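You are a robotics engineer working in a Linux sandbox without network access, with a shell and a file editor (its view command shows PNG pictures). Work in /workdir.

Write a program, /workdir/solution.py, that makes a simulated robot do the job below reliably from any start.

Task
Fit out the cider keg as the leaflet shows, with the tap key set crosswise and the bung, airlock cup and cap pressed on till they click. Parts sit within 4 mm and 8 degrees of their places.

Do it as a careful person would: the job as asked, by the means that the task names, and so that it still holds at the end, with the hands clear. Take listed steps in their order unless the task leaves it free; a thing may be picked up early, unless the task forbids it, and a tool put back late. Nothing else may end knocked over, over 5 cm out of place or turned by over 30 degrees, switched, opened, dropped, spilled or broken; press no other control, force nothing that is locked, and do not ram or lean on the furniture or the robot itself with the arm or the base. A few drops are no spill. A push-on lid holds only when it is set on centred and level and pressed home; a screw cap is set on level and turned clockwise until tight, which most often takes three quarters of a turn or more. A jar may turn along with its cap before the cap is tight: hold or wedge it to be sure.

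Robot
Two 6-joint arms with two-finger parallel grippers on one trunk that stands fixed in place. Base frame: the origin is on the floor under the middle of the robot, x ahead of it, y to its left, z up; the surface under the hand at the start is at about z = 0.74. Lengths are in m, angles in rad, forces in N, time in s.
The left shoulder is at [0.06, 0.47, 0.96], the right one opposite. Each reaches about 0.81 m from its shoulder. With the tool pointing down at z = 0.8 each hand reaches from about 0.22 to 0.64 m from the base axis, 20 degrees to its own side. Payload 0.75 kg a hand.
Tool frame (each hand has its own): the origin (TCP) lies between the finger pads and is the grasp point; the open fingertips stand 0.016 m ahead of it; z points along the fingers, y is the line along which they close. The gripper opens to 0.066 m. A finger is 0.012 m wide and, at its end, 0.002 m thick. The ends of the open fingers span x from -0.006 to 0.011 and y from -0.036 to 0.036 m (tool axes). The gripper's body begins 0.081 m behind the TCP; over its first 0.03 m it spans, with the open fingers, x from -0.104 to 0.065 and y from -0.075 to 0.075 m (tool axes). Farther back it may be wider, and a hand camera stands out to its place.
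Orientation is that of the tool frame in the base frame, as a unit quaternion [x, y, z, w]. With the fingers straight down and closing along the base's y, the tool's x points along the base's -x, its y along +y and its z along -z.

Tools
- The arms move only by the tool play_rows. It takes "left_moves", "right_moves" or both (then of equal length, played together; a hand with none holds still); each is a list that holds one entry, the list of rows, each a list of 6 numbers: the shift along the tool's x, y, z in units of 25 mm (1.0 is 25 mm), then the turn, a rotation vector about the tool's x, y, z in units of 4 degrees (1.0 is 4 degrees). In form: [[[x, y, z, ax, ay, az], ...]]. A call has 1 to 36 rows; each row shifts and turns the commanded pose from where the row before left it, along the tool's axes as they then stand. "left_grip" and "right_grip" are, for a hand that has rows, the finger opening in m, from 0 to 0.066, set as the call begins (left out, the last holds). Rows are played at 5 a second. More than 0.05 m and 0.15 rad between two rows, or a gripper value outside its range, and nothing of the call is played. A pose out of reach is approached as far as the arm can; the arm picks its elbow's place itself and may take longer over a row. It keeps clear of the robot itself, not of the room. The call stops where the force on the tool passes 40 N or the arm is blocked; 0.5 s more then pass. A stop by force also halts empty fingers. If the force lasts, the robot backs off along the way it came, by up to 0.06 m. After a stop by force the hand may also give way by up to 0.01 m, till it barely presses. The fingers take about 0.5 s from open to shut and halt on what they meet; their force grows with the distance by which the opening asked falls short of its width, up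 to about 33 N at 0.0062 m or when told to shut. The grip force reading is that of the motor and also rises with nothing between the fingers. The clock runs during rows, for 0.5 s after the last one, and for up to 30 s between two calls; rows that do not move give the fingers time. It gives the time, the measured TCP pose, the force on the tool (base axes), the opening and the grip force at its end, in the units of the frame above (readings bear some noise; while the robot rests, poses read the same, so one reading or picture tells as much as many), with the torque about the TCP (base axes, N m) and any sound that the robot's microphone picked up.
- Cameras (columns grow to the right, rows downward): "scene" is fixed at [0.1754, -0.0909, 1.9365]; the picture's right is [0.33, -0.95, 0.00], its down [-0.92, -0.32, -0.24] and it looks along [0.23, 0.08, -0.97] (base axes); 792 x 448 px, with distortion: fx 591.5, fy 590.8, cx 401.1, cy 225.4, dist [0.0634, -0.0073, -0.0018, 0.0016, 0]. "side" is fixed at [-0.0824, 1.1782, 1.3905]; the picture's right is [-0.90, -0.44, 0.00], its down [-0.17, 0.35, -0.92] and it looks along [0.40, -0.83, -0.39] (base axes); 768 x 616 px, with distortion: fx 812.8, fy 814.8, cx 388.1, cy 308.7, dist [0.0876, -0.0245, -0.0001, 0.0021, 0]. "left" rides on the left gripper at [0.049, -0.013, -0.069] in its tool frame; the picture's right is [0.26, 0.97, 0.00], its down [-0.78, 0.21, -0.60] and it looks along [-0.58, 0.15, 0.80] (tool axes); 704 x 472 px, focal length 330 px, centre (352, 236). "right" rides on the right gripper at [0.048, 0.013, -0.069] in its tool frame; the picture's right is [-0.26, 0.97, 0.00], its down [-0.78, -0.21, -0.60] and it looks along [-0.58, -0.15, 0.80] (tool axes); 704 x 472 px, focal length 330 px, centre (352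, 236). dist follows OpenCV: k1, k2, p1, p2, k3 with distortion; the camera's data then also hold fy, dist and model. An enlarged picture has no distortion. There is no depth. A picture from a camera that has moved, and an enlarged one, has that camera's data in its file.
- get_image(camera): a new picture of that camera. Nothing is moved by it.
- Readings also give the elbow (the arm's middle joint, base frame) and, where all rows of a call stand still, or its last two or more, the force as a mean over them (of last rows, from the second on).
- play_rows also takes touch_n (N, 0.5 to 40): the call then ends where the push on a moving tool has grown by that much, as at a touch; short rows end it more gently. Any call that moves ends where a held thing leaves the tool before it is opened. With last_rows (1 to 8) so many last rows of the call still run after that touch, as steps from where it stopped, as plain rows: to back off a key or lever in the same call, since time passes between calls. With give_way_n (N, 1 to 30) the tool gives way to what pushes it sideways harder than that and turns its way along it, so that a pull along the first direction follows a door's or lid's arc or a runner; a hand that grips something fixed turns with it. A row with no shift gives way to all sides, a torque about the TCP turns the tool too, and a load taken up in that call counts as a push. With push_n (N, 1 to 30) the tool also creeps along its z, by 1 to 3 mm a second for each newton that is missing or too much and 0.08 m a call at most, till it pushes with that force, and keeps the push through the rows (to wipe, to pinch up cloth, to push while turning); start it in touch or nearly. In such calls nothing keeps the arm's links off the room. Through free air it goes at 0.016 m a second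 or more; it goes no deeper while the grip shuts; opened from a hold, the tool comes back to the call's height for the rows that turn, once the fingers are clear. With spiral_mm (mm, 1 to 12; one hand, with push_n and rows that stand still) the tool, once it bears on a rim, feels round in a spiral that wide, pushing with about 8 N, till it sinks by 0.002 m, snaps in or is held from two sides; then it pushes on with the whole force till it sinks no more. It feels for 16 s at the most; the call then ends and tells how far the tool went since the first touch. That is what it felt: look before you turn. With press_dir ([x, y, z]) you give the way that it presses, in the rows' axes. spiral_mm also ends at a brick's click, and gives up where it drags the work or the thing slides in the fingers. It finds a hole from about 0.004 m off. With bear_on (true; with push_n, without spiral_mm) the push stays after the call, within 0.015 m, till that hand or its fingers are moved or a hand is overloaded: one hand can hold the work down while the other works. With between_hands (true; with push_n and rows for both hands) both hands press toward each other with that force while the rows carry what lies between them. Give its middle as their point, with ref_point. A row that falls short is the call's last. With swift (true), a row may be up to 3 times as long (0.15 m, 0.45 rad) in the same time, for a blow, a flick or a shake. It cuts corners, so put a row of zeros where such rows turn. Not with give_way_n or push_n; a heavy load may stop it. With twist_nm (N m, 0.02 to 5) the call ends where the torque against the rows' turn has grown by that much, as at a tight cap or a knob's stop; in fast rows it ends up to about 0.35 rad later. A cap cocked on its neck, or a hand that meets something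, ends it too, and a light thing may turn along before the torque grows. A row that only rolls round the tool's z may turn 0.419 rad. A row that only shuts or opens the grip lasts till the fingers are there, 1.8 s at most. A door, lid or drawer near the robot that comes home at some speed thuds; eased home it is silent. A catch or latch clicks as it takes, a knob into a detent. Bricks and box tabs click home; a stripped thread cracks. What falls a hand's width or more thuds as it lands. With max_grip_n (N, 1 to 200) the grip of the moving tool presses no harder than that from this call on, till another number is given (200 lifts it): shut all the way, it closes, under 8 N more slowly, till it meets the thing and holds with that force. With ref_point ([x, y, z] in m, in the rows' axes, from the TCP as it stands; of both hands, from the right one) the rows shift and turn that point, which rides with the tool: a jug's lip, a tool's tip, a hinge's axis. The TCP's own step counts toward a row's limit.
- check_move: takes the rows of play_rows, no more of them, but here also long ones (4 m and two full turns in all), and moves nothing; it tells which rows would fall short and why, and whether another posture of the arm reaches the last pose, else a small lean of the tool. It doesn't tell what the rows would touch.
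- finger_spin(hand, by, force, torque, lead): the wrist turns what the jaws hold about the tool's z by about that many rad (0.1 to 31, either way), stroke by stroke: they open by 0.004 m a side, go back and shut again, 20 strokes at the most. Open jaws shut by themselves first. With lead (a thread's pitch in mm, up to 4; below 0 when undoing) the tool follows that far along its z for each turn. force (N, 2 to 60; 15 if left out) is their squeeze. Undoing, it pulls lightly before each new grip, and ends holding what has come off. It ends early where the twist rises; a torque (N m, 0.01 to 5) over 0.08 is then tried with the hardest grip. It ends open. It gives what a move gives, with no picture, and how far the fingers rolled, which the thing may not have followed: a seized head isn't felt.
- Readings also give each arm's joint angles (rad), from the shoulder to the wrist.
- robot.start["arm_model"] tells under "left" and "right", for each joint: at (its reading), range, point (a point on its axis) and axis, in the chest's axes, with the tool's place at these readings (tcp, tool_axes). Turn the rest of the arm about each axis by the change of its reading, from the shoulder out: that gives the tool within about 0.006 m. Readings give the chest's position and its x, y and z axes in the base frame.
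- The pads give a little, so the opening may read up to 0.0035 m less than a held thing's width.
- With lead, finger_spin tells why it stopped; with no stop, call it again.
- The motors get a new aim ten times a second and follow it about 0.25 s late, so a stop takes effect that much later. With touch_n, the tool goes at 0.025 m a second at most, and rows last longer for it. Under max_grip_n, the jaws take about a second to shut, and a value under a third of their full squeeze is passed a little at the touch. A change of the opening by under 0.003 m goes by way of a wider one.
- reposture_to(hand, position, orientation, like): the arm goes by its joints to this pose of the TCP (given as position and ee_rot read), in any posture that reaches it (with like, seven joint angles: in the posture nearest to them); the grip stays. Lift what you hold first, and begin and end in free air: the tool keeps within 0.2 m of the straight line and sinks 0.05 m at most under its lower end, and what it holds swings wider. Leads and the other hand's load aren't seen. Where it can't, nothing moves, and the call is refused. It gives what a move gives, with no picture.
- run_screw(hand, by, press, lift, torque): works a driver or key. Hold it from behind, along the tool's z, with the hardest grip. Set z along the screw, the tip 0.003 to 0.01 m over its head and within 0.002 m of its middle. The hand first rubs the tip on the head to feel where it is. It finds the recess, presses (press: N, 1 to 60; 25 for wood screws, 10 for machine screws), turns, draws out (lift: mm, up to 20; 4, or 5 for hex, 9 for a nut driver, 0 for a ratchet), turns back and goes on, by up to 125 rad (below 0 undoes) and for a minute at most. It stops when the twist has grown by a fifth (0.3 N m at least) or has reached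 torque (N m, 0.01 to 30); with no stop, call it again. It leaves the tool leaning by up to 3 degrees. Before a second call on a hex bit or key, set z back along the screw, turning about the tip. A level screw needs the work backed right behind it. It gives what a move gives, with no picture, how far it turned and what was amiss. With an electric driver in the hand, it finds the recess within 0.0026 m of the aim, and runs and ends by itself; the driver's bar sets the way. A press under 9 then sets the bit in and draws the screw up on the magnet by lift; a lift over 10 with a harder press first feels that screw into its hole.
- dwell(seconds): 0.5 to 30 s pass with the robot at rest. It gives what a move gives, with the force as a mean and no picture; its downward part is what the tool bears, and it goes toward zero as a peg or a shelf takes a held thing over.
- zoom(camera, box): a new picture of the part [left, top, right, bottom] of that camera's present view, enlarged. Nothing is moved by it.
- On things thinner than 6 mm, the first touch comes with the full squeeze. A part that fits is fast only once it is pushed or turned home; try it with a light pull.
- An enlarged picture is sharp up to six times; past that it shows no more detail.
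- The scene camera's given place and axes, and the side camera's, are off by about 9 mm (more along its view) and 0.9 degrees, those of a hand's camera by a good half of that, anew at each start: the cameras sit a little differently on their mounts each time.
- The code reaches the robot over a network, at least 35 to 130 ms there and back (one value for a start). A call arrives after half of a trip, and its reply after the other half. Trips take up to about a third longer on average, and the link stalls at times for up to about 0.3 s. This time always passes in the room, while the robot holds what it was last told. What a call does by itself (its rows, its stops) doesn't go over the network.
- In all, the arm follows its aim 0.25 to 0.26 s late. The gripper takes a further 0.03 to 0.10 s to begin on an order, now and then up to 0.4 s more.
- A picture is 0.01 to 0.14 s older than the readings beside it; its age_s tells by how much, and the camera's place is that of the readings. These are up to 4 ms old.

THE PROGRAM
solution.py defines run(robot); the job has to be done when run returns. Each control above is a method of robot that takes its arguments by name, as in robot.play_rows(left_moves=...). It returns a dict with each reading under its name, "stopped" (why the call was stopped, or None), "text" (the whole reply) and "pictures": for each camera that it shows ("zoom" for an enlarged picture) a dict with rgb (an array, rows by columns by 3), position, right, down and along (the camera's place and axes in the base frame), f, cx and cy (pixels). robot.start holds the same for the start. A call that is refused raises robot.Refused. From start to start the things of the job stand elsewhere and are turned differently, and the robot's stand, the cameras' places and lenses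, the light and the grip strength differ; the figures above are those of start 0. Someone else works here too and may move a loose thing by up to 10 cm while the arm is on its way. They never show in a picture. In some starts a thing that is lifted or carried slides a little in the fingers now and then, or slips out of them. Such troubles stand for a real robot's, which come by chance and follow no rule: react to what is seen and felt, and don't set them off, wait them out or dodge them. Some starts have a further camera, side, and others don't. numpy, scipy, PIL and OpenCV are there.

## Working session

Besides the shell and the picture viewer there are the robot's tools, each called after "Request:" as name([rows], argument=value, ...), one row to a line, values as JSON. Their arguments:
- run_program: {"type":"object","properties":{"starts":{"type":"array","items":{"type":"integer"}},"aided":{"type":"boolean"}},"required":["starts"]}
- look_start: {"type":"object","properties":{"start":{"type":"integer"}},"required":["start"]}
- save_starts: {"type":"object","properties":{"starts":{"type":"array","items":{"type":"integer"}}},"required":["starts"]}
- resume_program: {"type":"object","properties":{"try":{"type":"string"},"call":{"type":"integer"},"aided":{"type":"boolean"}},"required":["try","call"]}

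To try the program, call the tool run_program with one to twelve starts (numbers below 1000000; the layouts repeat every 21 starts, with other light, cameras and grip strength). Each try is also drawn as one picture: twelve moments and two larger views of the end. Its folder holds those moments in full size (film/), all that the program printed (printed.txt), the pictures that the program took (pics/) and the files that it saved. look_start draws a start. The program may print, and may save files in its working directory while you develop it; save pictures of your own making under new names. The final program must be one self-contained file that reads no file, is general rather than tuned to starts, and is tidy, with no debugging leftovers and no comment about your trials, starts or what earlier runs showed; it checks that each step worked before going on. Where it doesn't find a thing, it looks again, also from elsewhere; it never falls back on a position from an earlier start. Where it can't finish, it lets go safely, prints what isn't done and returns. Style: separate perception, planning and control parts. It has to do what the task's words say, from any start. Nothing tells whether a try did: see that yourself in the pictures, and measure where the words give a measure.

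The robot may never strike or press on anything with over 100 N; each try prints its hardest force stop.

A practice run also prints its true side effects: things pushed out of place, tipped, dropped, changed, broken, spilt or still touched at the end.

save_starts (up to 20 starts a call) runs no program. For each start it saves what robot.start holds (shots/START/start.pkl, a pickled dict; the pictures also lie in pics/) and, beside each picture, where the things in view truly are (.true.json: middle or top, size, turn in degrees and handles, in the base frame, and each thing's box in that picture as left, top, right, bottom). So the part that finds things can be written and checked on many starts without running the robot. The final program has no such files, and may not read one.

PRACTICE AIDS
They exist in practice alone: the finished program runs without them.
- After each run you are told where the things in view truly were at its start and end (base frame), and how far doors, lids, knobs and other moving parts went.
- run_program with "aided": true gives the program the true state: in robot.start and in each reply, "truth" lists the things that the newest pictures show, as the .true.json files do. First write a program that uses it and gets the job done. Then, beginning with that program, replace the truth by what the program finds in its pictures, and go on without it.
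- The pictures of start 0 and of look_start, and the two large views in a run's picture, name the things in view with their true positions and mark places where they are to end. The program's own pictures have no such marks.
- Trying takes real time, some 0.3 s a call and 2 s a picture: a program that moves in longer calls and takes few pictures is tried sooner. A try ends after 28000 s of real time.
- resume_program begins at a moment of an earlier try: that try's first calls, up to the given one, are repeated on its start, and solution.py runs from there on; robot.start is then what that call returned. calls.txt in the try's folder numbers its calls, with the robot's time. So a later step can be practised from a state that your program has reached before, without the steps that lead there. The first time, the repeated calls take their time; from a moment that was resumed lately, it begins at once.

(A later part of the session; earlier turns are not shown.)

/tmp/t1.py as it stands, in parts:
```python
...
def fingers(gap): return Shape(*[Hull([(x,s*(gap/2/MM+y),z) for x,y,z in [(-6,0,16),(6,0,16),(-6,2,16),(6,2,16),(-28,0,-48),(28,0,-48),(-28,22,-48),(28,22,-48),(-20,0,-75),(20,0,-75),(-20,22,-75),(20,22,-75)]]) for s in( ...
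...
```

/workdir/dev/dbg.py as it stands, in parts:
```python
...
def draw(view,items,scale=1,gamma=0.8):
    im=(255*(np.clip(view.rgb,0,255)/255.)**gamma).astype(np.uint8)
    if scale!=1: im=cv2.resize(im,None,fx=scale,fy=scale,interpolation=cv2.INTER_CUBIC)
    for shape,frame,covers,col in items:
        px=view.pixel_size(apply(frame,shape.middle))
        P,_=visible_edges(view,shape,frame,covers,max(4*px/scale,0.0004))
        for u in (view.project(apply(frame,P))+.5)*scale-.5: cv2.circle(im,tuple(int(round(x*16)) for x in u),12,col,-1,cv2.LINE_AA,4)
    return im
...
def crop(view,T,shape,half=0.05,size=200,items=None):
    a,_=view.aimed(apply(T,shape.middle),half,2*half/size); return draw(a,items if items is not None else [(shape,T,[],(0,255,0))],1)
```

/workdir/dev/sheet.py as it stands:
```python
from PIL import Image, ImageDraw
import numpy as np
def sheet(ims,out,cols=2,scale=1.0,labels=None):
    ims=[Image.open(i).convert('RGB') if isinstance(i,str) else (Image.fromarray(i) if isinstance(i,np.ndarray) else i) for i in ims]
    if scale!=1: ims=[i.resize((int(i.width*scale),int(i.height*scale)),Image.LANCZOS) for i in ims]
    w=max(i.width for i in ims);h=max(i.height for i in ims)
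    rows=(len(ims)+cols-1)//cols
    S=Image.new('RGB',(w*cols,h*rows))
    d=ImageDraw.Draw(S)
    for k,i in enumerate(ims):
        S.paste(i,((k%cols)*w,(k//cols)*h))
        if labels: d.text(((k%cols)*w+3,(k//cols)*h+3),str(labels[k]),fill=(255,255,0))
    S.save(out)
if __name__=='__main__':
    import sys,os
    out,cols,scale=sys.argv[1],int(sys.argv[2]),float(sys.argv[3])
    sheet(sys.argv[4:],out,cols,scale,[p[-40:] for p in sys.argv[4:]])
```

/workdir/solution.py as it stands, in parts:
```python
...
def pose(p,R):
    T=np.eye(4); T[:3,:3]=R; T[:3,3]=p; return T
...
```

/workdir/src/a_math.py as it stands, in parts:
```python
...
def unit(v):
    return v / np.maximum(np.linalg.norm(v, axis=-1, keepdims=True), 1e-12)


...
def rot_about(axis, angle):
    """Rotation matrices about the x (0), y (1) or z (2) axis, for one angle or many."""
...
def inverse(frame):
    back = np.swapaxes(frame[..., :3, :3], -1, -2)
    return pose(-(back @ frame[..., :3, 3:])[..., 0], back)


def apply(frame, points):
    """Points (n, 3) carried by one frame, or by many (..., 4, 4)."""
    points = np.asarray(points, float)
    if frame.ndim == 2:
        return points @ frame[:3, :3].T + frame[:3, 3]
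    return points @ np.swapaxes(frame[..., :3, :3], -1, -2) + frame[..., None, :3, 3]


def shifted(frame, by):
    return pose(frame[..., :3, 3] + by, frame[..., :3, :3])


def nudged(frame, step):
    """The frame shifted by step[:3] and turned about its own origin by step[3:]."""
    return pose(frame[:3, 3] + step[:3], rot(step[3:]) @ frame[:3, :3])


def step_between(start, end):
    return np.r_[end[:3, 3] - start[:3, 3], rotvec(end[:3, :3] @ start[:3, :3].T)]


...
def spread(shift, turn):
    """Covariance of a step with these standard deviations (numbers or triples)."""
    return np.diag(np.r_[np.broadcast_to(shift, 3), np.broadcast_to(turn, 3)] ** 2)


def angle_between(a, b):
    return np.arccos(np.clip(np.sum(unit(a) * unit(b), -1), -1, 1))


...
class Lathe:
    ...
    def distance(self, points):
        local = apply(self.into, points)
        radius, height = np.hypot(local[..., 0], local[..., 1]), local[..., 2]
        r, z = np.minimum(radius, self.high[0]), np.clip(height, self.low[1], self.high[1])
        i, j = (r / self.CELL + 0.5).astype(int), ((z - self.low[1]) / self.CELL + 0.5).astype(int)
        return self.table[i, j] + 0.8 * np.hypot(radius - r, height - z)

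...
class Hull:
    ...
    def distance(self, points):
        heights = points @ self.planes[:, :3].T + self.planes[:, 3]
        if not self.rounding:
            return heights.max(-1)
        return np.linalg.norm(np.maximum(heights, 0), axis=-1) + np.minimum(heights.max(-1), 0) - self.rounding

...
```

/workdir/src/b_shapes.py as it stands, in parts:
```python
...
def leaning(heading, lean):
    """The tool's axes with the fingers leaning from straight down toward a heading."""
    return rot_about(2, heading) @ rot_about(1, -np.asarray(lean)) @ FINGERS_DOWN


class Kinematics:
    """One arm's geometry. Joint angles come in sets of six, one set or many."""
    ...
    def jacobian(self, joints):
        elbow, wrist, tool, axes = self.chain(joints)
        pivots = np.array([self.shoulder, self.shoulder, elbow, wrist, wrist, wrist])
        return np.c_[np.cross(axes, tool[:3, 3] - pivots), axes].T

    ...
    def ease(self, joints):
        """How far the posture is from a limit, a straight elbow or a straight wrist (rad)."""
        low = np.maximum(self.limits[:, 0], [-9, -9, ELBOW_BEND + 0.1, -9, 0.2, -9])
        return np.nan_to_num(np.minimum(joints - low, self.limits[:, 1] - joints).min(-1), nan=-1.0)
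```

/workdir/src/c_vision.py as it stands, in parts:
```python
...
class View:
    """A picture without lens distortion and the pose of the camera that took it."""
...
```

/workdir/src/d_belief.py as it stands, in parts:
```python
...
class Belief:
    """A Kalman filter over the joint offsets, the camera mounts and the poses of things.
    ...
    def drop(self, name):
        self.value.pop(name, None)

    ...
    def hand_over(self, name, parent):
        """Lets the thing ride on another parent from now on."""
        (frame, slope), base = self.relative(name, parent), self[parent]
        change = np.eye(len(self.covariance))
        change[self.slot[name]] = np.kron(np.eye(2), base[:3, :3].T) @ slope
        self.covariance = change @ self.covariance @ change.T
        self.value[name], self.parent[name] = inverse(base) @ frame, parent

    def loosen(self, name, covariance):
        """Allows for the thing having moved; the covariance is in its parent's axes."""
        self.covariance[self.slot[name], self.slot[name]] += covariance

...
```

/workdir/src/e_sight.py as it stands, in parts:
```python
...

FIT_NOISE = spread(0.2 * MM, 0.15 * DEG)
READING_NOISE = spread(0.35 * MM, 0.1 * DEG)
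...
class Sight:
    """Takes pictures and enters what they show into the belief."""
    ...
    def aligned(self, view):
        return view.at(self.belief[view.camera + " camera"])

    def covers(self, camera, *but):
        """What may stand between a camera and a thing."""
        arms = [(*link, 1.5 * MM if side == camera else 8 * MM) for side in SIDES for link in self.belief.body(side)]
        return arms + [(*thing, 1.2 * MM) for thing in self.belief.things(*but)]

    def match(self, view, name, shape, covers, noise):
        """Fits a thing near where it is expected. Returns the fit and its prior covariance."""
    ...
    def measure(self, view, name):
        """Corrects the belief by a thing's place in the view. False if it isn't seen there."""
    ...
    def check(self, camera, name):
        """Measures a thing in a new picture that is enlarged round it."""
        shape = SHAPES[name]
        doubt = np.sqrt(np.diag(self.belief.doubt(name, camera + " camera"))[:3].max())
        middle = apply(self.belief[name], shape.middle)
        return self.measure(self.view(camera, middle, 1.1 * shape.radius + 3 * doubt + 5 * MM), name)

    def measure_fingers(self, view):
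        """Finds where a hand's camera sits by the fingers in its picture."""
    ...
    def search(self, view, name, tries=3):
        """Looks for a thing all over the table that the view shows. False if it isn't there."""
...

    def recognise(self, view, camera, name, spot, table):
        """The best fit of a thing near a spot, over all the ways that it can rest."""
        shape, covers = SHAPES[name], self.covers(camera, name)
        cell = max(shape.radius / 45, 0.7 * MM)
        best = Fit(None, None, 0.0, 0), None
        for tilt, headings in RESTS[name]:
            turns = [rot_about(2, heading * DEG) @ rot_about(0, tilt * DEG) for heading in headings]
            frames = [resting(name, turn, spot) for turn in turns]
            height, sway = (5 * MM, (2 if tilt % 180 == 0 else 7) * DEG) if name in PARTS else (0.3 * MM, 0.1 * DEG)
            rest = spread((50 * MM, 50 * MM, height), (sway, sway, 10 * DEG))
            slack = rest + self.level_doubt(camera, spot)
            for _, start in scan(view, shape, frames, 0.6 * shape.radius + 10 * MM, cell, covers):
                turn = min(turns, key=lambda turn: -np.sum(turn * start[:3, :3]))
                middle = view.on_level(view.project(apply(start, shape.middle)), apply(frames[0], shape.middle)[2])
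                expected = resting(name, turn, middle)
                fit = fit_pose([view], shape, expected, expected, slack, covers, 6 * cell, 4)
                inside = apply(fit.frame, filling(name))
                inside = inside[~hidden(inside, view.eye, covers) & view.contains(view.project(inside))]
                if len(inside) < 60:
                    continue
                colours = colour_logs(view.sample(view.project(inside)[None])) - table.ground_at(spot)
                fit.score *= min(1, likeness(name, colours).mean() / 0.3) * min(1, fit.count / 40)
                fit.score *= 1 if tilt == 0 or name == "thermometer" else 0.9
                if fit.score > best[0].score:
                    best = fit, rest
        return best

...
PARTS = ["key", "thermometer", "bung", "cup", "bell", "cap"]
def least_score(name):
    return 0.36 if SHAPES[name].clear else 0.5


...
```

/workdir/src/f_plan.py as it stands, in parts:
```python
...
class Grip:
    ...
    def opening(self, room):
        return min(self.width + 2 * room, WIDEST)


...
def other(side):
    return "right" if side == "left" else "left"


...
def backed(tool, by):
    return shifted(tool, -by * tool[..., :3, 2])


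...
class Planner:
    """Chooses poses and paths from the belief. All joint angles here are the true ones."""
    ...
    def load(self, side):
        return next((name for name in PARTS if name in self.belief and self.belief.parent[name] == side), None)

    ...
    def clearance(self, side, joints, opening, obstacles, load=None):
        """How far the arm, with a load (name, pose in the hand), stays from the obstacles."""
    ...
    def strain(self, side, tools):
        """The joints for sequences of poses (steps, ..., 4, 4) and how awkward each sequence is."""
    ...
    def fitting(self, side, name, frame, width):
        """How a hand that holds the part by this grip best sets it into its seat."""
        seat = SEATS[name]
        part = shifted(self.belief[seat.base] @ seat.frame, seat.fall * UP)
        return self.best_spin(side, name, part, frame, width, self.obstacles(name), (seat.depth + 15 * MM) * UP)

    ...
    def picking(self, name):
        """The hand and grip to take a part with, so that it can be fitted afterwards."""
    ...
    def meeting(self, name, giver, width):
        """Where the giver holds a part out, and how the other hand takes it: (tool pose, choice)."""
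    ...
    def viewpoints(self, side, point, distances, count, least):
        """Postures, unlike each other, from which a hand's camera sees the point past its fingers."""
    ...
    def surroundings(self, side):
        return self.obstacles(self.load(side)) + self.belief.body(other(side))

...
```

View /workdir/start0/pics/000_scene.png

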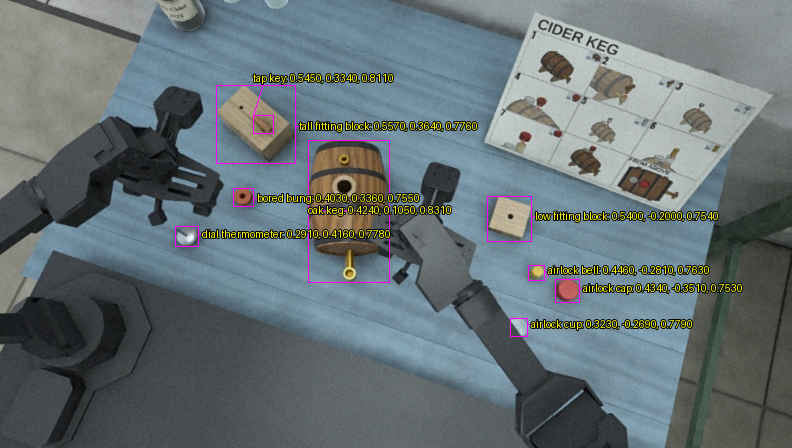

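View /workdir/start0/pics/000_side.png

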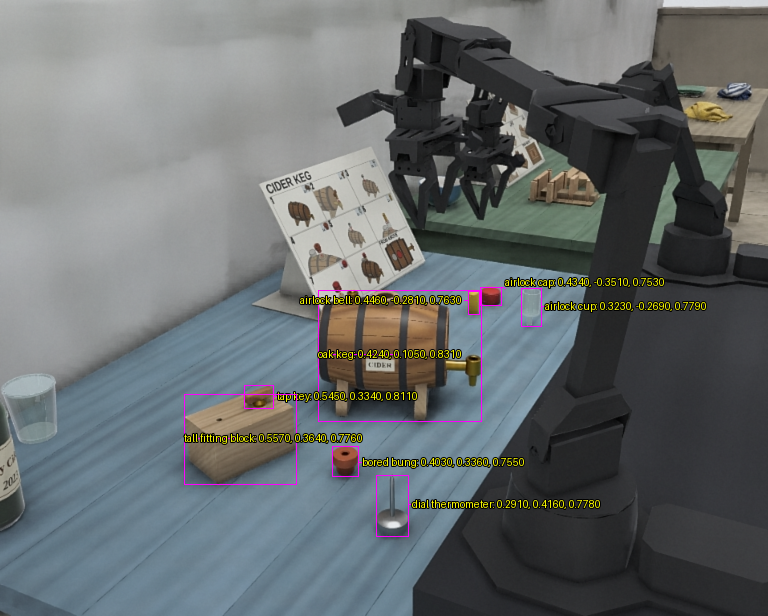

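```bash
cd /workdir; cat > src/g_control.py <<'EOF'


# ======================================================================================
# Control: moving soft arms that have friction in their joints
# ======================================================================================

SLACK = np.array([3, 18, 6.5, 4, 4, 3]) * 1e-3
SAG = np.array([0, -13, -2, 0, 0, 0]) * 1e-3
STIFFNESS = np.array([43, 110, 227, 10.4, 37, 10.4])
FAST, SLOW, GENTLE = 32 * MM, 10 * MM, 4 * MM
MOST_ROWS = 36


class Setback(Exception):
    """A step did not work out."""


def rows_through(tools):
    """The rows that lead the tool through the poses; long steps are split."""
    rows = []
    for start, end in zip(tools, tools[1:]):
        step = step_between(np.eye(4), inverse(start) @ end)
        count = 1 + int(max(np.linalg.norm(step[:3]) / 0.048, np.linalg.norm(step[3:]) / 0.145))
        for done in range(count):
            shift = rot(-step[3:] * done / count) @ step[:3]
            rows.append((np.r_[shift / (25 * MM), step[3:] / (4 * DEG)] / count).tolist())
    return rows


def paced(arm, path, pace):
    """Postures along a path, one for each row, that start and end softly."""
    tools = arm.tool(path)
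    shifts = np.linalg.norm(np.diff(tools[:, :3, 3], axis=0), axis=1)
    turns = np.maximum(Rotation.from_matrix(inverse(tools[:-1])[:, :3, :3] @ tools[1:, :3, :3]).magnitude(),
                       np.abs(np.diff(path, axis=0)).max(1))
    gone = np.r_[0, np.cumsum(np.maximum(shifts, 0.27 * turns) + 1e-9)]
    count = int(gone[-1] / pace) + 3
    speeds = np.minimum(np.minimum(np.arange(1, count + 1) / 2, np.arange(count, 0, -1) / 3), 1)
    marks = np.cumsum(speeds) / speeds.sum() * gone[-1]
    return np.stack([np.interp(marks, gone, column) for column in path.T], -1)


class Control:
    """Drives the arms and keeps the belief's readings up to date.

    A joint moves only once its aim leads it by its SLACK. The robot doesn't tell its aim, so
    that is reckoned from the rows and corrected by where the joints come to rest.
    """

    def __init__(self, robot, belief):
        self.robot, self.belief = robot, belief
        self.clicks = 0
        self.read(robot.start)
        self.aim = {side: belief.joints[side] - SAG for side in SIDES}

    def read(self, reply):
        self.reply = reply
        for side in SIDES:
            self.belief.joints[side] = np.array(reply[side + "_joint angles"])[MOVING_JOINTS]
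            self.belief.opening[side] = reply[side + "_finger_gap"]
        self.clicks += "click" in reply["text"]

    def play(self, side, aims, **options):
        """Leads the arm's aim through the joint angles."""
        rows = rows_through(self.belief.arms[side].tool(np.vstack([self.aim[side], aims]) + SAG))
        for first in range(0, len(rows), MOST_ROWS):
            self.read(self.robot.play_rows(**{side + "_moves": [rows[first:first + MOST_ROWS]]}, **options))
            if self.reply["stopped"]:
                self.aim[side] = self.belief.joints[side]
                raise Setback(f"the {side} arm was stopped: {self.reply['stopped']}")
        self.aim[side] = aims[-1]

    def follow(self, side, path, pace, free=True):
        """Moves along a path of true joint angles; free is False where the hand may touch something."""
        last = expected = self.belief.joints[side]
        lead, aims = self.aim[side] - last, []
        for joints in paced(self.belief.arms[side], path, pace) - self.belief.value[side]:
            lead = np.clip(lead + 15 * (joints - last), -SLACK, SLACK)
            aims.append(joints + lead)
            last, expected = joints, np.clip(expected, aims[-1] - SLACK, aims[-1] + SLACK)
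        self.play(side, aims)
        if free:
            self.aim[side] = self.aim[side] + self.belief.joints[side] - expected
        self.belief.loosen(side, np.diag((0.002 * np.abs(path[-1] - path[0]).max() * np.ones(6)) ** 2))

    def line(self, side, goal, pace=SLOW, free=True):
        """Moves the tool straight to a pose. Returns the step by which it fell short."""
        arm, start = self.belief.arms[side], self.belief[side]
        path = arm.joints(np.array([nudged(start, share * step_between(start, goal)) for share in np.linspace(0, 1, 13)]))
        if not arm.ease(path[1:]).min() > -0.05 or np.abs(np.diff(path, axis=0)).max() > 0.4:
            raise Setback(f"the {side} arm doesn't reach")
        self.follow(side, path, pace, free)
        return step_between(self.belief[side], goal)

    def settle(self, side, goal, within, pace=SLOW):
        """Moves the tool to a pose through free air, till it is there to within a distance."""
        for _ in range(4):
            short = self.line(side, goal, pace)
            if np.linalg.norm(short[:3] * [1, 1, 0.6]) < within and np.linalg.norm(short[3:]) < 12 * within:
                return
        if np.linalg.norm(short[:3]) > 3 * within + 2 * MM:
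            raise Setback(f"the {side} hand is held up")

    def push(self, side, force, point):
        """Bears on what the hand touches with a force at a point."""
        joints, arm = self.belief.joints[side], self.belief.arms[side]
        torque = arm.jacobian(joints + self.belief.value[side]).T @ np.r_[
            force, np.cross(point - self.belief[side][:3, 3], force)]
        give = torque / STIFFNESS
        goal = joints + give + np.clip(3 * give, -SLACK, SLACK)
        self.play(side, np.linspace(self.aim[side], goal, 5)[[1, 2, 3, 4, 4]])

    def relax(self, side):
        self.play(side, np.linspace(self.aim[side], self.belief.joints[side], 3)[1:])

    def grip(self, side, opening):
        """Opens or shuts the fingers. Returns the gap that is left."""
        self.play(side, [self.aim[side]], **{side + "_grip": float(opening)})
        return self.belief.opening[side]
EOF
cat > src/h_job.py <<'EOF'


# ======================================================================================
# The job
# ======================================================================================

SURVEY = ["keg", "leaflet", "tall block", "low block", "bung", "cap", "bell", "thermometer", "cup"]
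GRASP_SHIFT = spread((0.7 * MM, 1.2 * MM, 0.7 * MM), 2.5 * DEG)
CARRY_SHIFT = spread((1.5 * MM, 0.2 * MM, 1.5 * MM), (0.7 * DEG, 3 * DEG, 0.7 * DEG))
SEATED = spread((0.4 * MM, 0.4 * MM, 3 * MM), (1 * DEG, 1 * DEG, 3 * DEG))


class Job:
    def __init__(self, robot):
        self.belief = Belief({side: Kinematics(side, robot.start) for side in SIDES})
        self.control = Control(robot, self.belief)
        self.sight = Sight(robot, self.belief)
        self.planner = Planner(self.belief)

    def travel(self, side, goal, wanted=35 * MM):
        path = self.planner.path(side, goal, self.belief.opening[side], wanted)
        if path is None:
            raise Setback(f"there is no free way for the {side} arm")
        self.control.follow(side, path, FAST)

    def travel_to(self, side, *tools):
        """Goes to the first of the poses that is within easy reach."""
        arm = self.belief.arms[side]
        goals = arm.joints(np.array(tools))
        if not arm.ease(goals).max() > 0.05:
            raise Setback(f"the {side} arm doesn't reach")
        self.travel(side, goals[np.argmax(arm.ease(goals) > 0.05)])

    def park(self, side):
        tool = pose((0.25, 0.62 * SIDES[side], 1.08), leaning(0.6 * SIDES[side], 0))
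        if np.linalg.norm(self.belief[side][:3, 3] - tool[:3, 3]) > 0.05:
            self.travel_to(side, tool)

    def survey(self):
        for side in SIDES:
            self.park(side)
        view = self.sight.view("scene")
        for name in SURVEY:
            self.sight.search(view, name)
        self.sight.search_block("scene")

    def calibrate(self, side):
        self.sight.measure_fingers(self.sight.view(side))
        middle = apply(self.belief["keg"], (0, 0, 0.12))
        for joints in self.planner.viewpoints(side, middle, (0.22, 0.36), 5, 70 * MM):
            self.travel(side, joints, 60 * MM)
            self.belief.loosen("keg", spread((0.5 * MM, 0.5 * MM, 0), (0, 0, 0.1 * DEG)))
            self.sight.measure(self.sight.view(side), "keg")
        self.park(side)

    def grasp(self, name, choice):
        side, belief, control = choice.side, self.belief, self.control
        control.grip(side, choice.opening)
        self.travel_to(side, *(backed(belief[name] @ choice.frame, by * STAND_OFF) for by in (1.4, 1)))
        for back in (25 * MM, 0):
            if not self.sight.check(side, name):
                raise Setback(f"the {name} is not where it was")
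            control.settle(side, backed(belief[name] @ choice.frame, back), 2 * MM if back else 0.8 * MM)
        if abs(control.grip(side, 0) - choice.grip.width + 1.5 * MM) > 4.5 * MM:
            raise Setback(f"the fingers missed the {name}")
        belief.hand_over(name, side)
        belief.loosen(name, GRASP_SHIFT)

    def pick(self, name):
        choice = self.planner.picking(name)
        if choice.grip is None:
            raise Setback(f"no hand can take the {name}")
        side = choice.side
        self.park(other(side))
        rise = LIFT + (SEATS[name].depth if self.belief.parent[name] else 0)
        self.grasp(name, choice)
        self.control.line(side, shifted(self.belief[side], rise * UP))
        self.sight.check(side, name)
        return choice

    def pass_over(self, name, held):
        giver = held.side
        offer, choice = self.planner.meeting(name, giver, held.grip.width)
        if choice is None:
            raise Setback(f"the {name} can't be handed over")
        self.travel_to(giver, offer)
        self.control.relax(giver)
        self.grasp(name, choice)
        self.control.grip(giver, held.grip.opening(ROOMS[1]))
        self.control.line(giver, backed(self.belief[giver], STAND_OFF))
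        self.sight.check(choice.side, name)
        return choice

    def look(self, side, name):
        view = self.sight.view(side)
        seen = [self.sight.measure(view, thing) for thing in dict.fromkeys(("keg", SEATS[name].base, name))]
        return all(seen)

    def insert(self, name, held):
        side, seat, belief, control = held.side, SEATS[name], self.belief, self.control
        choice = self.planner.fitting(side, name, inverse(belief.value[name]), held.grip.width)
        spin = choice.frame @ belief.value[name]

        def tool(height):
            return shifted(belief[seat.base] @ seat.frame @ spin @ inverse(belief.value[name]), height * UP)

        self.park(other(side))
        self.travel_to(side, *(tool(seat.depth + above * MM) for above in (45, 30, 15)))
        belief.loosen(name, CARRY_SHIFT)
        for above in (12 * MM, 4 * MM):
            self.look(side, name)
            control.settle(side, tool(seat.depth + above), 1.5 * MM if above > 5 * MM else 0.6 * MM)
        self.look(side, name)
        control.line(side, tool(max(seat.depth - 8 * MM, 0)), GENTLE, free=False)
        self.look(side, name)
        control.line(side, tool(seat.fall), GENTLE, free=False)
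        if not seat.fall:
            clicks = control.clicks
            for force in (8, 14, 20, 26) if seat.clicks else (4,):
                control.push(side, -force * UP, belief[name][:3, 3])
                if control.clicks > clicks:
                    break
        control.relax(side)
        belief.loosen(name, CARRY_SHIFT)
        self.look(side, name)
        control.grip(side, choice.opening)
        belief.put(name, seat.frame @ spin, SEATED, seat.base)
        control.line(side, backed(belief[side], STAND_OFF))
        self.look(side, name)

    def fit(self, name):
        held = self.pick(name)
        while not (held.grip.fits and np.isfinite(
                self.planner.fitting(held.side, name, inverse(self.belief.value[name]), held.grip.width).cost)):
            held = self.pass_over(name, held)
        self.insert(name, held)

    def work(self):
        self.survey()
        for side in SIDES:
            self.calibrate(side)
        for name in PARTS:
            self.fit(name)
        for side in SIDES:
            self.park(side)


def run(robot):
    Job(robot).work()
EOF
python - <<'EOF'
import re
p='/workdir/src/e_sight.py'; s=open(p).read()
s=s.replace('''    def recognise(self,''','''    def search_block(self, camera):
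        """Looks for the key in the holes of the tall block. False if it isn't there."""
        view, fits = self.view(camera, apply(self.belief["tall block"], KEY_HOLES.mean(0)), 70 * MM), []
        for hole, turn in itertools.product(KEY_HOLES, range(0, 180, 30)):
            self.belief.put("key", pose(hole, rot_about(2, turn * DEG)), IN_HOLE, "tall block")
            fit, _ = self.match(view, "key", SHAPES["key"], self.covers(camera, "key"), FIT_NOISE)
            fits.append((fit.score, self.belief.value["key"]))
        self.belief.put("key", max(fits, key=lambda pair: pair[0])[1], IN_HOLE, "tall block")
        if not self.measure(view, "key"):
            self.belief.drop("key")
        return "key" in self.belief

    def recognise(self,''')
s=s.replace('''FIT_NOISE =''','''KEY_HOLES = np.array([[33, 0, 48], [-33, 0, 48]]) * MM
IN_HOLE = spread(0.7 * MM, (1 * DEG, 1 * DEG, 10 * DEG))

FIT_NOISE =''',1)
open(p,'w').write(s)
EOF
cat > dev/trace.py <<'EOF'


# ---------------------------------------------------------------- dev trace (not in the final file)
import pickle as _pk, time as _tm, traceback as _tb, copy as _cp
np.set_printoptions(precision=1, suppress=True, linewidth=220)
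_T = dict(calls=[], meas=[], moves=[], npic=0, truth={})
class _Rob:
    def __init__(s, r): s.r = r; s.start = r.start; s.Refused = r.Refused
    def __getattr__(s, k):
        def f(**a):
            out = getattr(s.r, k)(**a)
            rec = {x: y for x, y in out.items() if x != 'pictures'}
            rec['pictures'] = {c: {x: y for x, y in p.items() if x != 'rgb'} for c, p in out.get('pictures', {}).items()}
            _T['calls'].append((k, a, rec)); _T['npic'] += len(rec['pictures'])
            for t in out.get('truth') or []: _T['truth'][t['name']] = t
            if k == 'play_rows':
                known = ('time', 'left', 'right', 'chest')
                odd = [l for l in out['text'].split('\n') if l.strip() and not l.startswith(known)]
                odd = [l for l in odd if not l.startswith('Played')or out['stopped']]
                if odd: print('   #%d TEXT' % len(_T['calls']), ' | '.join(odd)[:300])
            return out
        return f
def _n(): return '#%d' % len(_T['calls'])
def _s(v): return '[' + ' '.join('%.1f' % x for x in v) + ']'
def _st(step): return _s(step[:3] / MM) + _s(step[3:] / DEG)
def _wrap(cls, name, before=None, after=None):
    old = getattr(cls, name)
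    def new(self, *a, **k):
        c = before(self, *a, **k) if before else None
        out = old(self, *a, **k)
        if after: after(self, c, out, *a, **k)
        return out
    setattr(cls, name, new)
def _view(self, c, out, *a, **k): out.call = len(_T['calls'])
_wrap(Sight, 'view', after=_view)
def _match(self, c, out, view, name, shape, covers, noise):
    fit, prior = out; B = self.belief; e = B[name]
    _T['meas'].append(dict(call=view.call, name=name, cam=self.aligned(view).frame, camera=view.camera, expected=e, frame=fit.frame, score=fit.score, prior=prior,
                           value=dict(B.value), parent=dict(B.parent), joints=dict(B.joints), opening=dict(B.opening)))
    if view.camera != 'scene' or name != 'key' or fit.score > 0.45:
        print('   #%d see %s/%s %.2f n%d d%s sd%s' % (view.call, view.camera[0], name, fit.score, fit.count, _st(step_between(e, fit.frame)), _s(np.sqrt(np.diag(prior))[:3] / MM)))
_wrap(Sight, 'match', after=_match)
def _search(self, c, out, view, name, *a):
    print('  ', _n(), 'search', view.camera, name, out and _s(apply(self.belief[name], SHAPES[name].middle) / MM) + ' tilt %.0f' % (angle_between(self.belief[name][:3, 2], UP) / DEG))
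_wrap(Sight, 'search', after=_search)
def _f0(self, side, *a, **k): return self.belief.joints[side], self.aim[side]
def _f1(self, c, out, side, path, pace, free=True, **k):
    B = self.belief; goal = B.arms[side].tool(path[-1])
    _T['moves'].append(dict(call=len(_T['calls']), side=side, q0=c[0], aim0=c[1], path=path - B.value[side], q=B.joints[side], free=free, pace=pace))
    print('   %s move %s %.0fmm short%s F%s' % (_n(), side[0], np.linalg.norm(goal[:3, 3] - B.arms[side].tool(path[0])[:3, 3]) / MM, _st(step_between(B[side], goal)), _s(self.reply[side + '_contact_force'])))
_wrap(Control, 'follow', _f0, _f1)
def _p0(self, side, *a, **k): return self.belief[side]
def _p1(self, c, out, side, *a, **k):
    print('   %s push %s %s moved%s F%s lead%s' % (_n(), side[0], _s(a[0]) if a else 'relax', _st(step_between(c, self.belief[side])), _s(self.reply[side + '_contact_force']), _s((self.aim[side] - self.belief.joints[side]) * 1e3)))
_wrap(Control, 'push', _p0, _p1); _wrap(Control, 'relax', _p0, _p1)
_wrap(Control, 'grip', after=lambda self, c, out, side, o, *a: print('   %s grip %s %.0f -> %.1f F%.0f' % (_n(), side[0], o / MM, out / MM, self.reply[side + '_grasp_force'])))
def _gd(c):
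    G = c.grip.frame; p = G[:3, 3] + G[:3, :3] @ PAD
    return '%s x%.0f z%.0f w%.0f p%.0f o%.0f c%.1f' % (c.side[0].upper(), p[0] * 1e3, p[2] * 1e3, c.grip.width * 1e3, np.arctan2(-G[2, 0] - G[2, 1], -G[2, 2]) / DEG, c.opening * 1e3, c.cost)
for _k in [k for k in vars(Job) if not k.startswith('_') and k not in ('travel', 'travel_to', 'park', 'look', 'work')]:
    _wrap(Job, _k, lambda self, *a, _k=_k, **k: print(_n(), 't=%.0f' % self.control.reply['time'], _k.upper(), *[_gd(x) if isinstance(x, Choice) else x for x in a if isinstance(x, (str, Choice))]))
def _look(self, c, out, side, name):
    B = self.belief; seat = B[SEATS[name].base] @ SEATS[name].frame; rel = inverse(seat) @ B[name]
    print('      %s in seat: %s tilt %s' % (name, _s(rel[:3, 3] / MM), _s(rel[:2, 2] / DEG)))
_wrap(Job, 'look', after=_look)
_run = run
def run(robot):
    t0 = _tm.time(); c0 = _tm.process_time()
    try: _run(_Rob(robot))
    except Exception: print(_tb.format_exc()[-1200:])
    finally:
        _pk.dump(_T, open('trace.pkl', 'wb')); print('real %.0f s cpu %.0f s calls %d pics %d' % (_tm.time() - t0, _tm.process_time() - c0, len(_T['calls']), _T['npic']))
EOF
cat > dev/build.sh <<'EOF'
#!/bin/bash
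# build.sh [final]
cd /workdir
if [ "$1" = final ]; then cat src/*.py > solution.py; else cat src/*.py dev/trace.py $@ > solution.py; fi
python -m py_compile solution.py && wc -l solution.py
EOF
chmod +x dev/build.sh; dev/build.sh; python - <<'EOF'
import pickle
s=pickle.load(open('/workdir/shots/0/start.pkl','rb')); print(s.keys()); print(s['text'][:300])
EOF
head -c 1500 runs/007_start0/calls.txt; ls runs/007_start0 runs/007_start0/pics | head -20; df -h /workdir | tail -1
```

```text
1631 solution.py
dict_keys(['stopped', 'text', 'time', 'left_position', 'left_ee_rot', 'left_contact_force', 'left_moment', 'left_finger_gap', 'left_grasp_force', 'left_joint angles', 'left_elbow', 'right_position', 'right_ee_rot', 'right_contact_force', 'right_moment', 'right_finger_gap', 'right_grasp_force', 'right_joint angles', 'right_elbow', 'chest position', 'chest axes', 'pictures', 'arm_model'])
time: 0.0
left_position: [0.3072, 0.2844, 1.12]
left_ee_rot: [0.001, 1.0, 0.004, -0.004]
left_contact_force: [-0.3, 0.4, 0.5]
left_moment: [-0.02, -0.05, 0.0]
left_finger_gap: 0.0659
left_grasp_force: 0.3
left_joint angles: [0.644, -0.143, 0.0, 1.532, 0.0, 1.763, 0.642]
left_elbow: [0.0729, 0.4602, 
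1 2.8 s play_rows
2 7.9 s play_rows
3 11.1 s play_rows
4 12.5 s play_rows
5 12.6 s get_image
6 14.2 s play_rows
7 14.3 s get_image
8 15.9 s play_rows
9 15.9 s get_image
10 17.6 s play_rows
11 17.6 s get_image
12 19.3 s play_rows
13 19.4 s get_image
14 21.0 s play_rows
15 21.1 s get_image
16 22.9 s play_rows
17 23.0 s get_image
18 26.2 s play_rows
19 30.6 s play_rows
20 30.7 s get_image
21 33.1 s play_rows
22 33.2 s get_image
23 35.0 s play_rows
24 35.1 s get_image
25 37.1 s play_rows
26 37.2 s get_image
27 41.2 s play_rows
28 41.3 s get_image
29 44.1 s play_rows
30 44.2 s get_image
31 46.8 s play_rows
32 46.9 s get_image
33 50.5 s play_rows
34 50.6 s get_image
35 55.3 s play_rows
36 55.4 s get_image
37 59.8 s play_rows
38 59.9 s get_image
39 62.3 s play_rows
40 62.4 s get_image
41 65.2 s play_rows
42 65.3 s get_image
43 67.3 s play_rows
44 67.4 s get_image
45 69.4 s play_rows
46 69.5 s get_image
47 72.4 s play_rows
48 72.5 s get_image
49 74.1 s play_rows
50 74.2 s get_image
51 76.0 s play_rows
52 76.1 s get_image
53 79.5 s play_rows
54 79.6 s get_image
55 83.0 s play_rows
56 83.1 s get_image
57 85.7 s play_rows
58 85.9 s get_image
59 87.7 s play_rows
60 87.8 s get_image
61 91.4 s play_rows
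62 91.5 s get_image
63 97.4 s play_rows
64 100.6 s play_rows
65 102.0 s play_rows
66 102.1 s get_image
67 103.7 s play_rows
68 103.8 s get_image
69 105.4 s play_rows
70 105.5 s get_image
71 106.9 s play_rows
72 107.0 s get_image
73 108.6 s play_rows
74 108.7 s get_image
75 110.1 s play_rowsruns/007_start0:
calls.txt
data.pkl
film
film.png
pics
printed.txt
solution.py

runs/007_start0/pics:
000_left.json
000_left.png
000_right.json
000_right.png
000_scene.json
000_scene.png
000_side.json
000_side.png
006_left.json
006_left.png
/dev/vda        252G  2.8G   79G   4% /
```

Request:
run_program(starts=[0])

```text
start 0: the program ran to its end; ended at 24 s after 20 calls; force stops 0; side effects: none; picture: runs/011_start0/film.png
truly, at the start (base frame, m): oak keg middle [0.424, 0.105, 0.831], turned -160.0 degrees; tap key middle [0.545, 0.334, 0.811], turned -112.0 degrees; dial thermometer middle [0.291, 0.416, 0.778], turned -178.0 degrees; airlock bell middle [0.446, -0.281, 0.763], turned 42.0 degrees; bored bung middle [0.403, 0.336, 0.755], turned -109.0 degrees; airlock cup middle [0.323, -0.269, 0.779], turned -42.0 degrees; airlock cap middle [0.434, -0.351, 0.753], turned -129.0 degrees; low fitting block middle [0.54, -0.2, 0.754], turned -90.0 degrees; tall fitting block middle [0.557, 0.364, 0.776], turned -112.0 degrees
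truly, at the end (base frame, m): oak keg middle [0.424, 0.105, 0.831], turned -160.0 degrees; tap key middle [0.545, 0.334, 0.811], turned -112.0 degrees; dial thermometer middle [0.291, 0.416, 0.778], turned -178.0 degrees; airlock bell middle [0.446, -0.281, 0.763], turned 42.0 degrees; bored bung middle [0.403, 0.336, 0.755], turned -109.0 degrees; airlock cup middle [0.323, -0.269, 0.779], turned -42.0 degrees; airlock cap middle [0.434, -0.351, 0.753], turned -129.0 degrees; tall fitting block middle [0.557, 0.364, 0.776], turned -112.0 degrees; cider bottle middle [0.76, 0.62, 0.893], turned -74.0 degrees; water glass middle [0.87, 0.45, 0.783], turned -86.0 degrees; water glass middle [0.85, 0.55, 0.783], turned -98.0 degrees
#0 t=0 SURVEY
   #1 move l 343mm short[1.0 0.7 -3.1][0.3 1.1 0.2] F[5.9 4.3 5.1]
   #2 move r 568mm short[2.4 0.7 0.1][-0.9 0.8 -0.0] F[5.5 -4.0 3.9]
   #4 search scene keg [426.0 104.9 831.5] tilt 0
   #5 search scene leaflet [779.1 -311.6 872.5] tilt 0
   #6 search scene tall block [559.2 373.7 776.0] tilt 0
   #7 search scene low block [541.8 -191.9 753.9] tilt 0
   #8 search scene bung [404.7 343.3 756.3] tilt 0
   #9 search scene cap [435.8 -342.5 752.9] tilt 0
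   #10 search scene bell [447.9 -272.9 762.8] tilt 0
   #11 search scene thermometer [292.1 424.5 777.6] tilt 180
   #12 search scene cup [325.2 -261.4 778.8] tilt 1
   #13 see s/key 0.61 n57 d[0.7 -0.3 -0.2][-0.6 -1.6 1.1] sd[1.0 1.0 1.8]
   #13 see s/key 0.63 n56 d[-0.8 -0.9 -0.5][0.1 -0.6 -1.1] sd[1.0 1.1 1.8]
#13 t=9 CALIBRATE left
   #14 see l/left fingers 0.99 n46 d[-8.6 -2.2 -3.4][0.4 0.1 -0.1] sd[4.0 4.0 4.0]
#14 t=9 CALIBRATE right
   #15 see r/right fingers 0.98 n44 d[2.3 -2.6 -0.3][-0.0 -0.2 -0.3] sd[4.0 4.0 4.0]
#15 t=9 FIT key
#15 t=9 PICK key
#15 t=9 GRASP key L x0 z40 w44 p15 o66 c1.1
   #16 grip l 66 -> 65.9 F0
   #17 move l 426mm short[2.2 -2.4 9.1][0.4 -1.1 -0.4] F[-8.8 3.2 0.7]
   #18 see l/key 0.52 n67 d[-5.9 -7.0 2.9][-1.9 1.4 0.3] sd[16.8 19.7 6.6]
   #19 move l 41mm short[-0.5 0.6 0.3][-0.5 0.1 0.0] F[-10.1 3.3 1.0]
   #20 see l/key 0.44 n54 d[-0.7 -1.7 -0.0][0.5 -0.1 0.4] sd[1.0 1.3 1.2]
Traceback (most recent call last):
  File "solution.py", line 1628, in run
    try: _run(_Rob(robot))
         ~~~~^^^^^^^^^^^^^
  File "solution.py", line 1559, in run
    Job(robot).work()
    ~~~~~~~~~~~~~~~^^
  File "solution.py", line 1553, in work
    self.fit(name)
    ~~~~~~~~^^^^^^
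  File "solution.py", line 1589, in new
    out = old(self, *a, **k)
  File "solution.py", line 1542, in fit
    held = self.pick(name)
  File "solution.py", line 1589, in new
    out = old(self, *a, **k)
  File "solution.py", line 1486, in pick
    self.grasp(name, choice)
    ~~~~~~~~~~^^^^^^^^^^^^^^
  File "solution.py", line 1589, in new
    out = old(self, *a, **k)
  File "solution.py", line 1472, in grasp
    raise Setback(f"the {name} is not where it was")
<run_path>.Setback: the key is not where it was

real 32 s cpu 7 s calls 20 pics 15
```

```bash
cd /workdir; ls runs/011_start0/pics | tr '\n' ' '; cat >> dev/dbg.py <<'EOF'
class Run:
    def __init__(s,name):
        s.dir=glob.glob(f'/workdir/runs/*{name}')[-1]; s.T=pickle.load(open(s.dir+'/trace.pkl','rb')); s.n=int(s.dir.split('start')[-1])
    def view(s,call):
        k,a,rec=s.T['calls'][call-1]; c,p=next(iter(rec['pictures'].items()))
        f=glob.glob(f'{s.dir}/pics/{call:03d}_*.png')+glob.glob(f'{s.dir}/pics/{call+1:03d}_*.png')[:0]
        f=s.files()[sum(len(r[2]['pictures']) for r in s.T['calls'][:call-1])]
        v=View.of(dict(p,rgb=cv2.imread(f)[...,::-1])); v.camera=a['camera']; return v
    def files(s): return [f for f in sorted(glob.glob(s.dir+'/pics/*.png'),key=lambda f:int(f.split('/')[-1].split('_')[0])) if not f.split('/')[-1].startswith('000')]
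    def meas(s,call,name=None): return [m for m in s.T['meas'] if m['call']==call and name in (None,m['name'])]
    def belief(s,m):
        st=pickle.load(open('/workdir/shots/0/start.pkl','rb')); B=Belief({h:Kinematics(h,st) for h in SIDES})
        for k,v in m['value'].items(): B.put(k,v,spread(MM,DEG),m['parent'][k])
        B.joints,B.opening=dict(m['joints']),dict(m['opening']); return B
    def pic(s,call,name=None,half=None,size=400,plain=False):
        v=s.view(call); ms=[m for m in s.meas(call) if m['name'] in SHAPES]
        if not ms: return v.rgb.astype(np.uint8)
        v=v.at(ms[-1]['cam']); fix=lambda m:ms[-1]['cam']@inverse(m['cam'])@m['frame']
        items=[] if plain else [(SHAPES[m['name']],fix(m),[],(0,255,0) if m['score']>least_score(m['name']) else (255,0,255)) for m in ms]
        if name is None: return draw(v,items)
        m=[m for m in ms if m['name']==name][-1]
        return crop(v,fix(m),SHAPES[name],half or SHAPES[name].radius*1.2,size,items)
def save(ims,cols=3,f='/tmp/o.png'):
    H=max(i.shape[0] for i in ims); W=max(i.shape[1] for i in ims); rows=-(-len(ims)//cols); out=np.zeros((rows*H,cols*W,3),np.uint8)
    for k,i in enumerate(ims): out[k//cols*H:k//cols*H+i.shape[0],k%cols*W:k%cols*W+i.shape[1]]=i
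    cv2.imwrite(f,out[...,::-1])
EOF
cat > /tmp/b.py <<'EOF'
exec(open('/workdir/dev/dbg.py').read())
R=Run('011_start0')
save([R.pic(c,'key',size=500,plain=p) for c in (18,20) for p in (True,False)],2)
m=R.meas(14)[0]; B=R.belief(R.meas(15)[0]); P=Planner(B)
print(len(P.viewpoints('left',apply(B['keg'],(0,0,.12)),(0.22,0.36),5,0.07)),len(P.viewpoints('left',apply(B['keg'],(0,0,.12)),(0.22,0.36),5,0.05)))
EOF
python /tmp/b.py
```

```text
000_left.json 000_left.png 000_right.json 000_right.png 000_scene.json 000_scene.png 000_side.json 000_side.png 004_zoom.json 004_zoom.png 005_zoom.json 005_zoom.png 006_zoom.json 006_zoom.png 007_zoom.json 007_zoom.png 008_zoom.json 008_zoom.png 009_zoom.json 009_zoom.png 010_zoom.json 010_zoom.png 011_zoom.json 011_zoom.png 012_zoom.json 012_zoom.png 014_zoom.json 014_zoom.png 015_zoom.json 015_zoom.png 016_left.json 016_left.png 017_right.json 017_right.png 021_zoom.json 021_zoom.png 023_zoom.json 023_zoom.png 0 5
```

View /tmp/o.png

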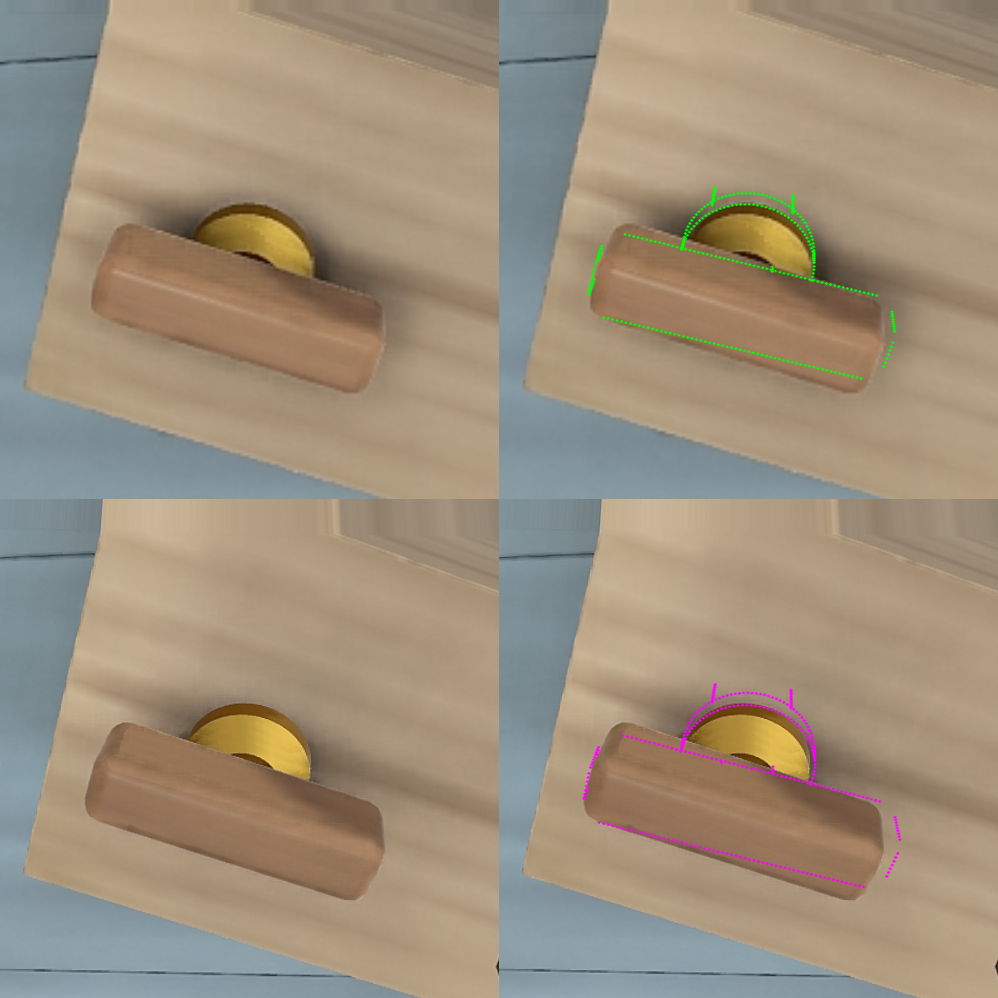

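```bash
cd /workdir; sed -i 's/(0.22, 0.36), 5, 70 \* MM)/(0.22, 0.36), 5, 50 * MM)/; s/self.travel(side, joints, 60 \* MM)/self.travel(side, joints, 50 * MM)/' src/h_job.py
cat > dev/x1.py <<'EOF'
def _work(self):
    B = self.belief
    self.survey()
    for side in SIDES: self.calibrate(side)
    for name in ["key", "thermometer", "bung", "cup", "bell", "cap"]:
        mid = apply(B[name], SHAPES[name].middle); side = 'left' if mid[1] > 0 else 'right'
        self.park(other(side))
        P = self.planner; draw = P.random.uniform; tries = 6000
        axes = leaning(draw(-3.1, 3.1, tries), draw(0.2, 1.2, tries)) @ rot_about(2, draw(-0.3, 0.3, tries))
        ahead = B.value[side + " camera"][:3, 3] + np.outer(draw(0.16, 0.2, tries), unit(np.array([-0.3, 0.12 * SIDES[side], 0.95])))
        tools = pose(mid - (axes @ ahead[..., None])[..., 0], axes)
        q, cost = P.strain(side, tools[None]); q = q[0]; ok = np.where(cost < 1.3)[0][:600]
        ok = ok[P.clearance(side, q[ok], WIDEST, P.surroundings(side)) > 0.03]
        d = unit((tools[ok] @ B.value[side + " camera"])[:, :3, 3] - mid)
        ch = [int(d[:, 2].argmax()), int(d[:, 2].argmin())]
        while len(ch) < 5: ch.append(int(np.linalg.norm(d[:, None] - d[ch], axis=2).min(1).argmax()))
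        for i in ch:
            try: self.travel(side, q[ok[i]])
            except Setback as e: print(e); continue
            self.sight.check(side, name)
Job.work = _work
EOF
dev/build.sh dev/x1.py
```

```text
1652 solution.py
```

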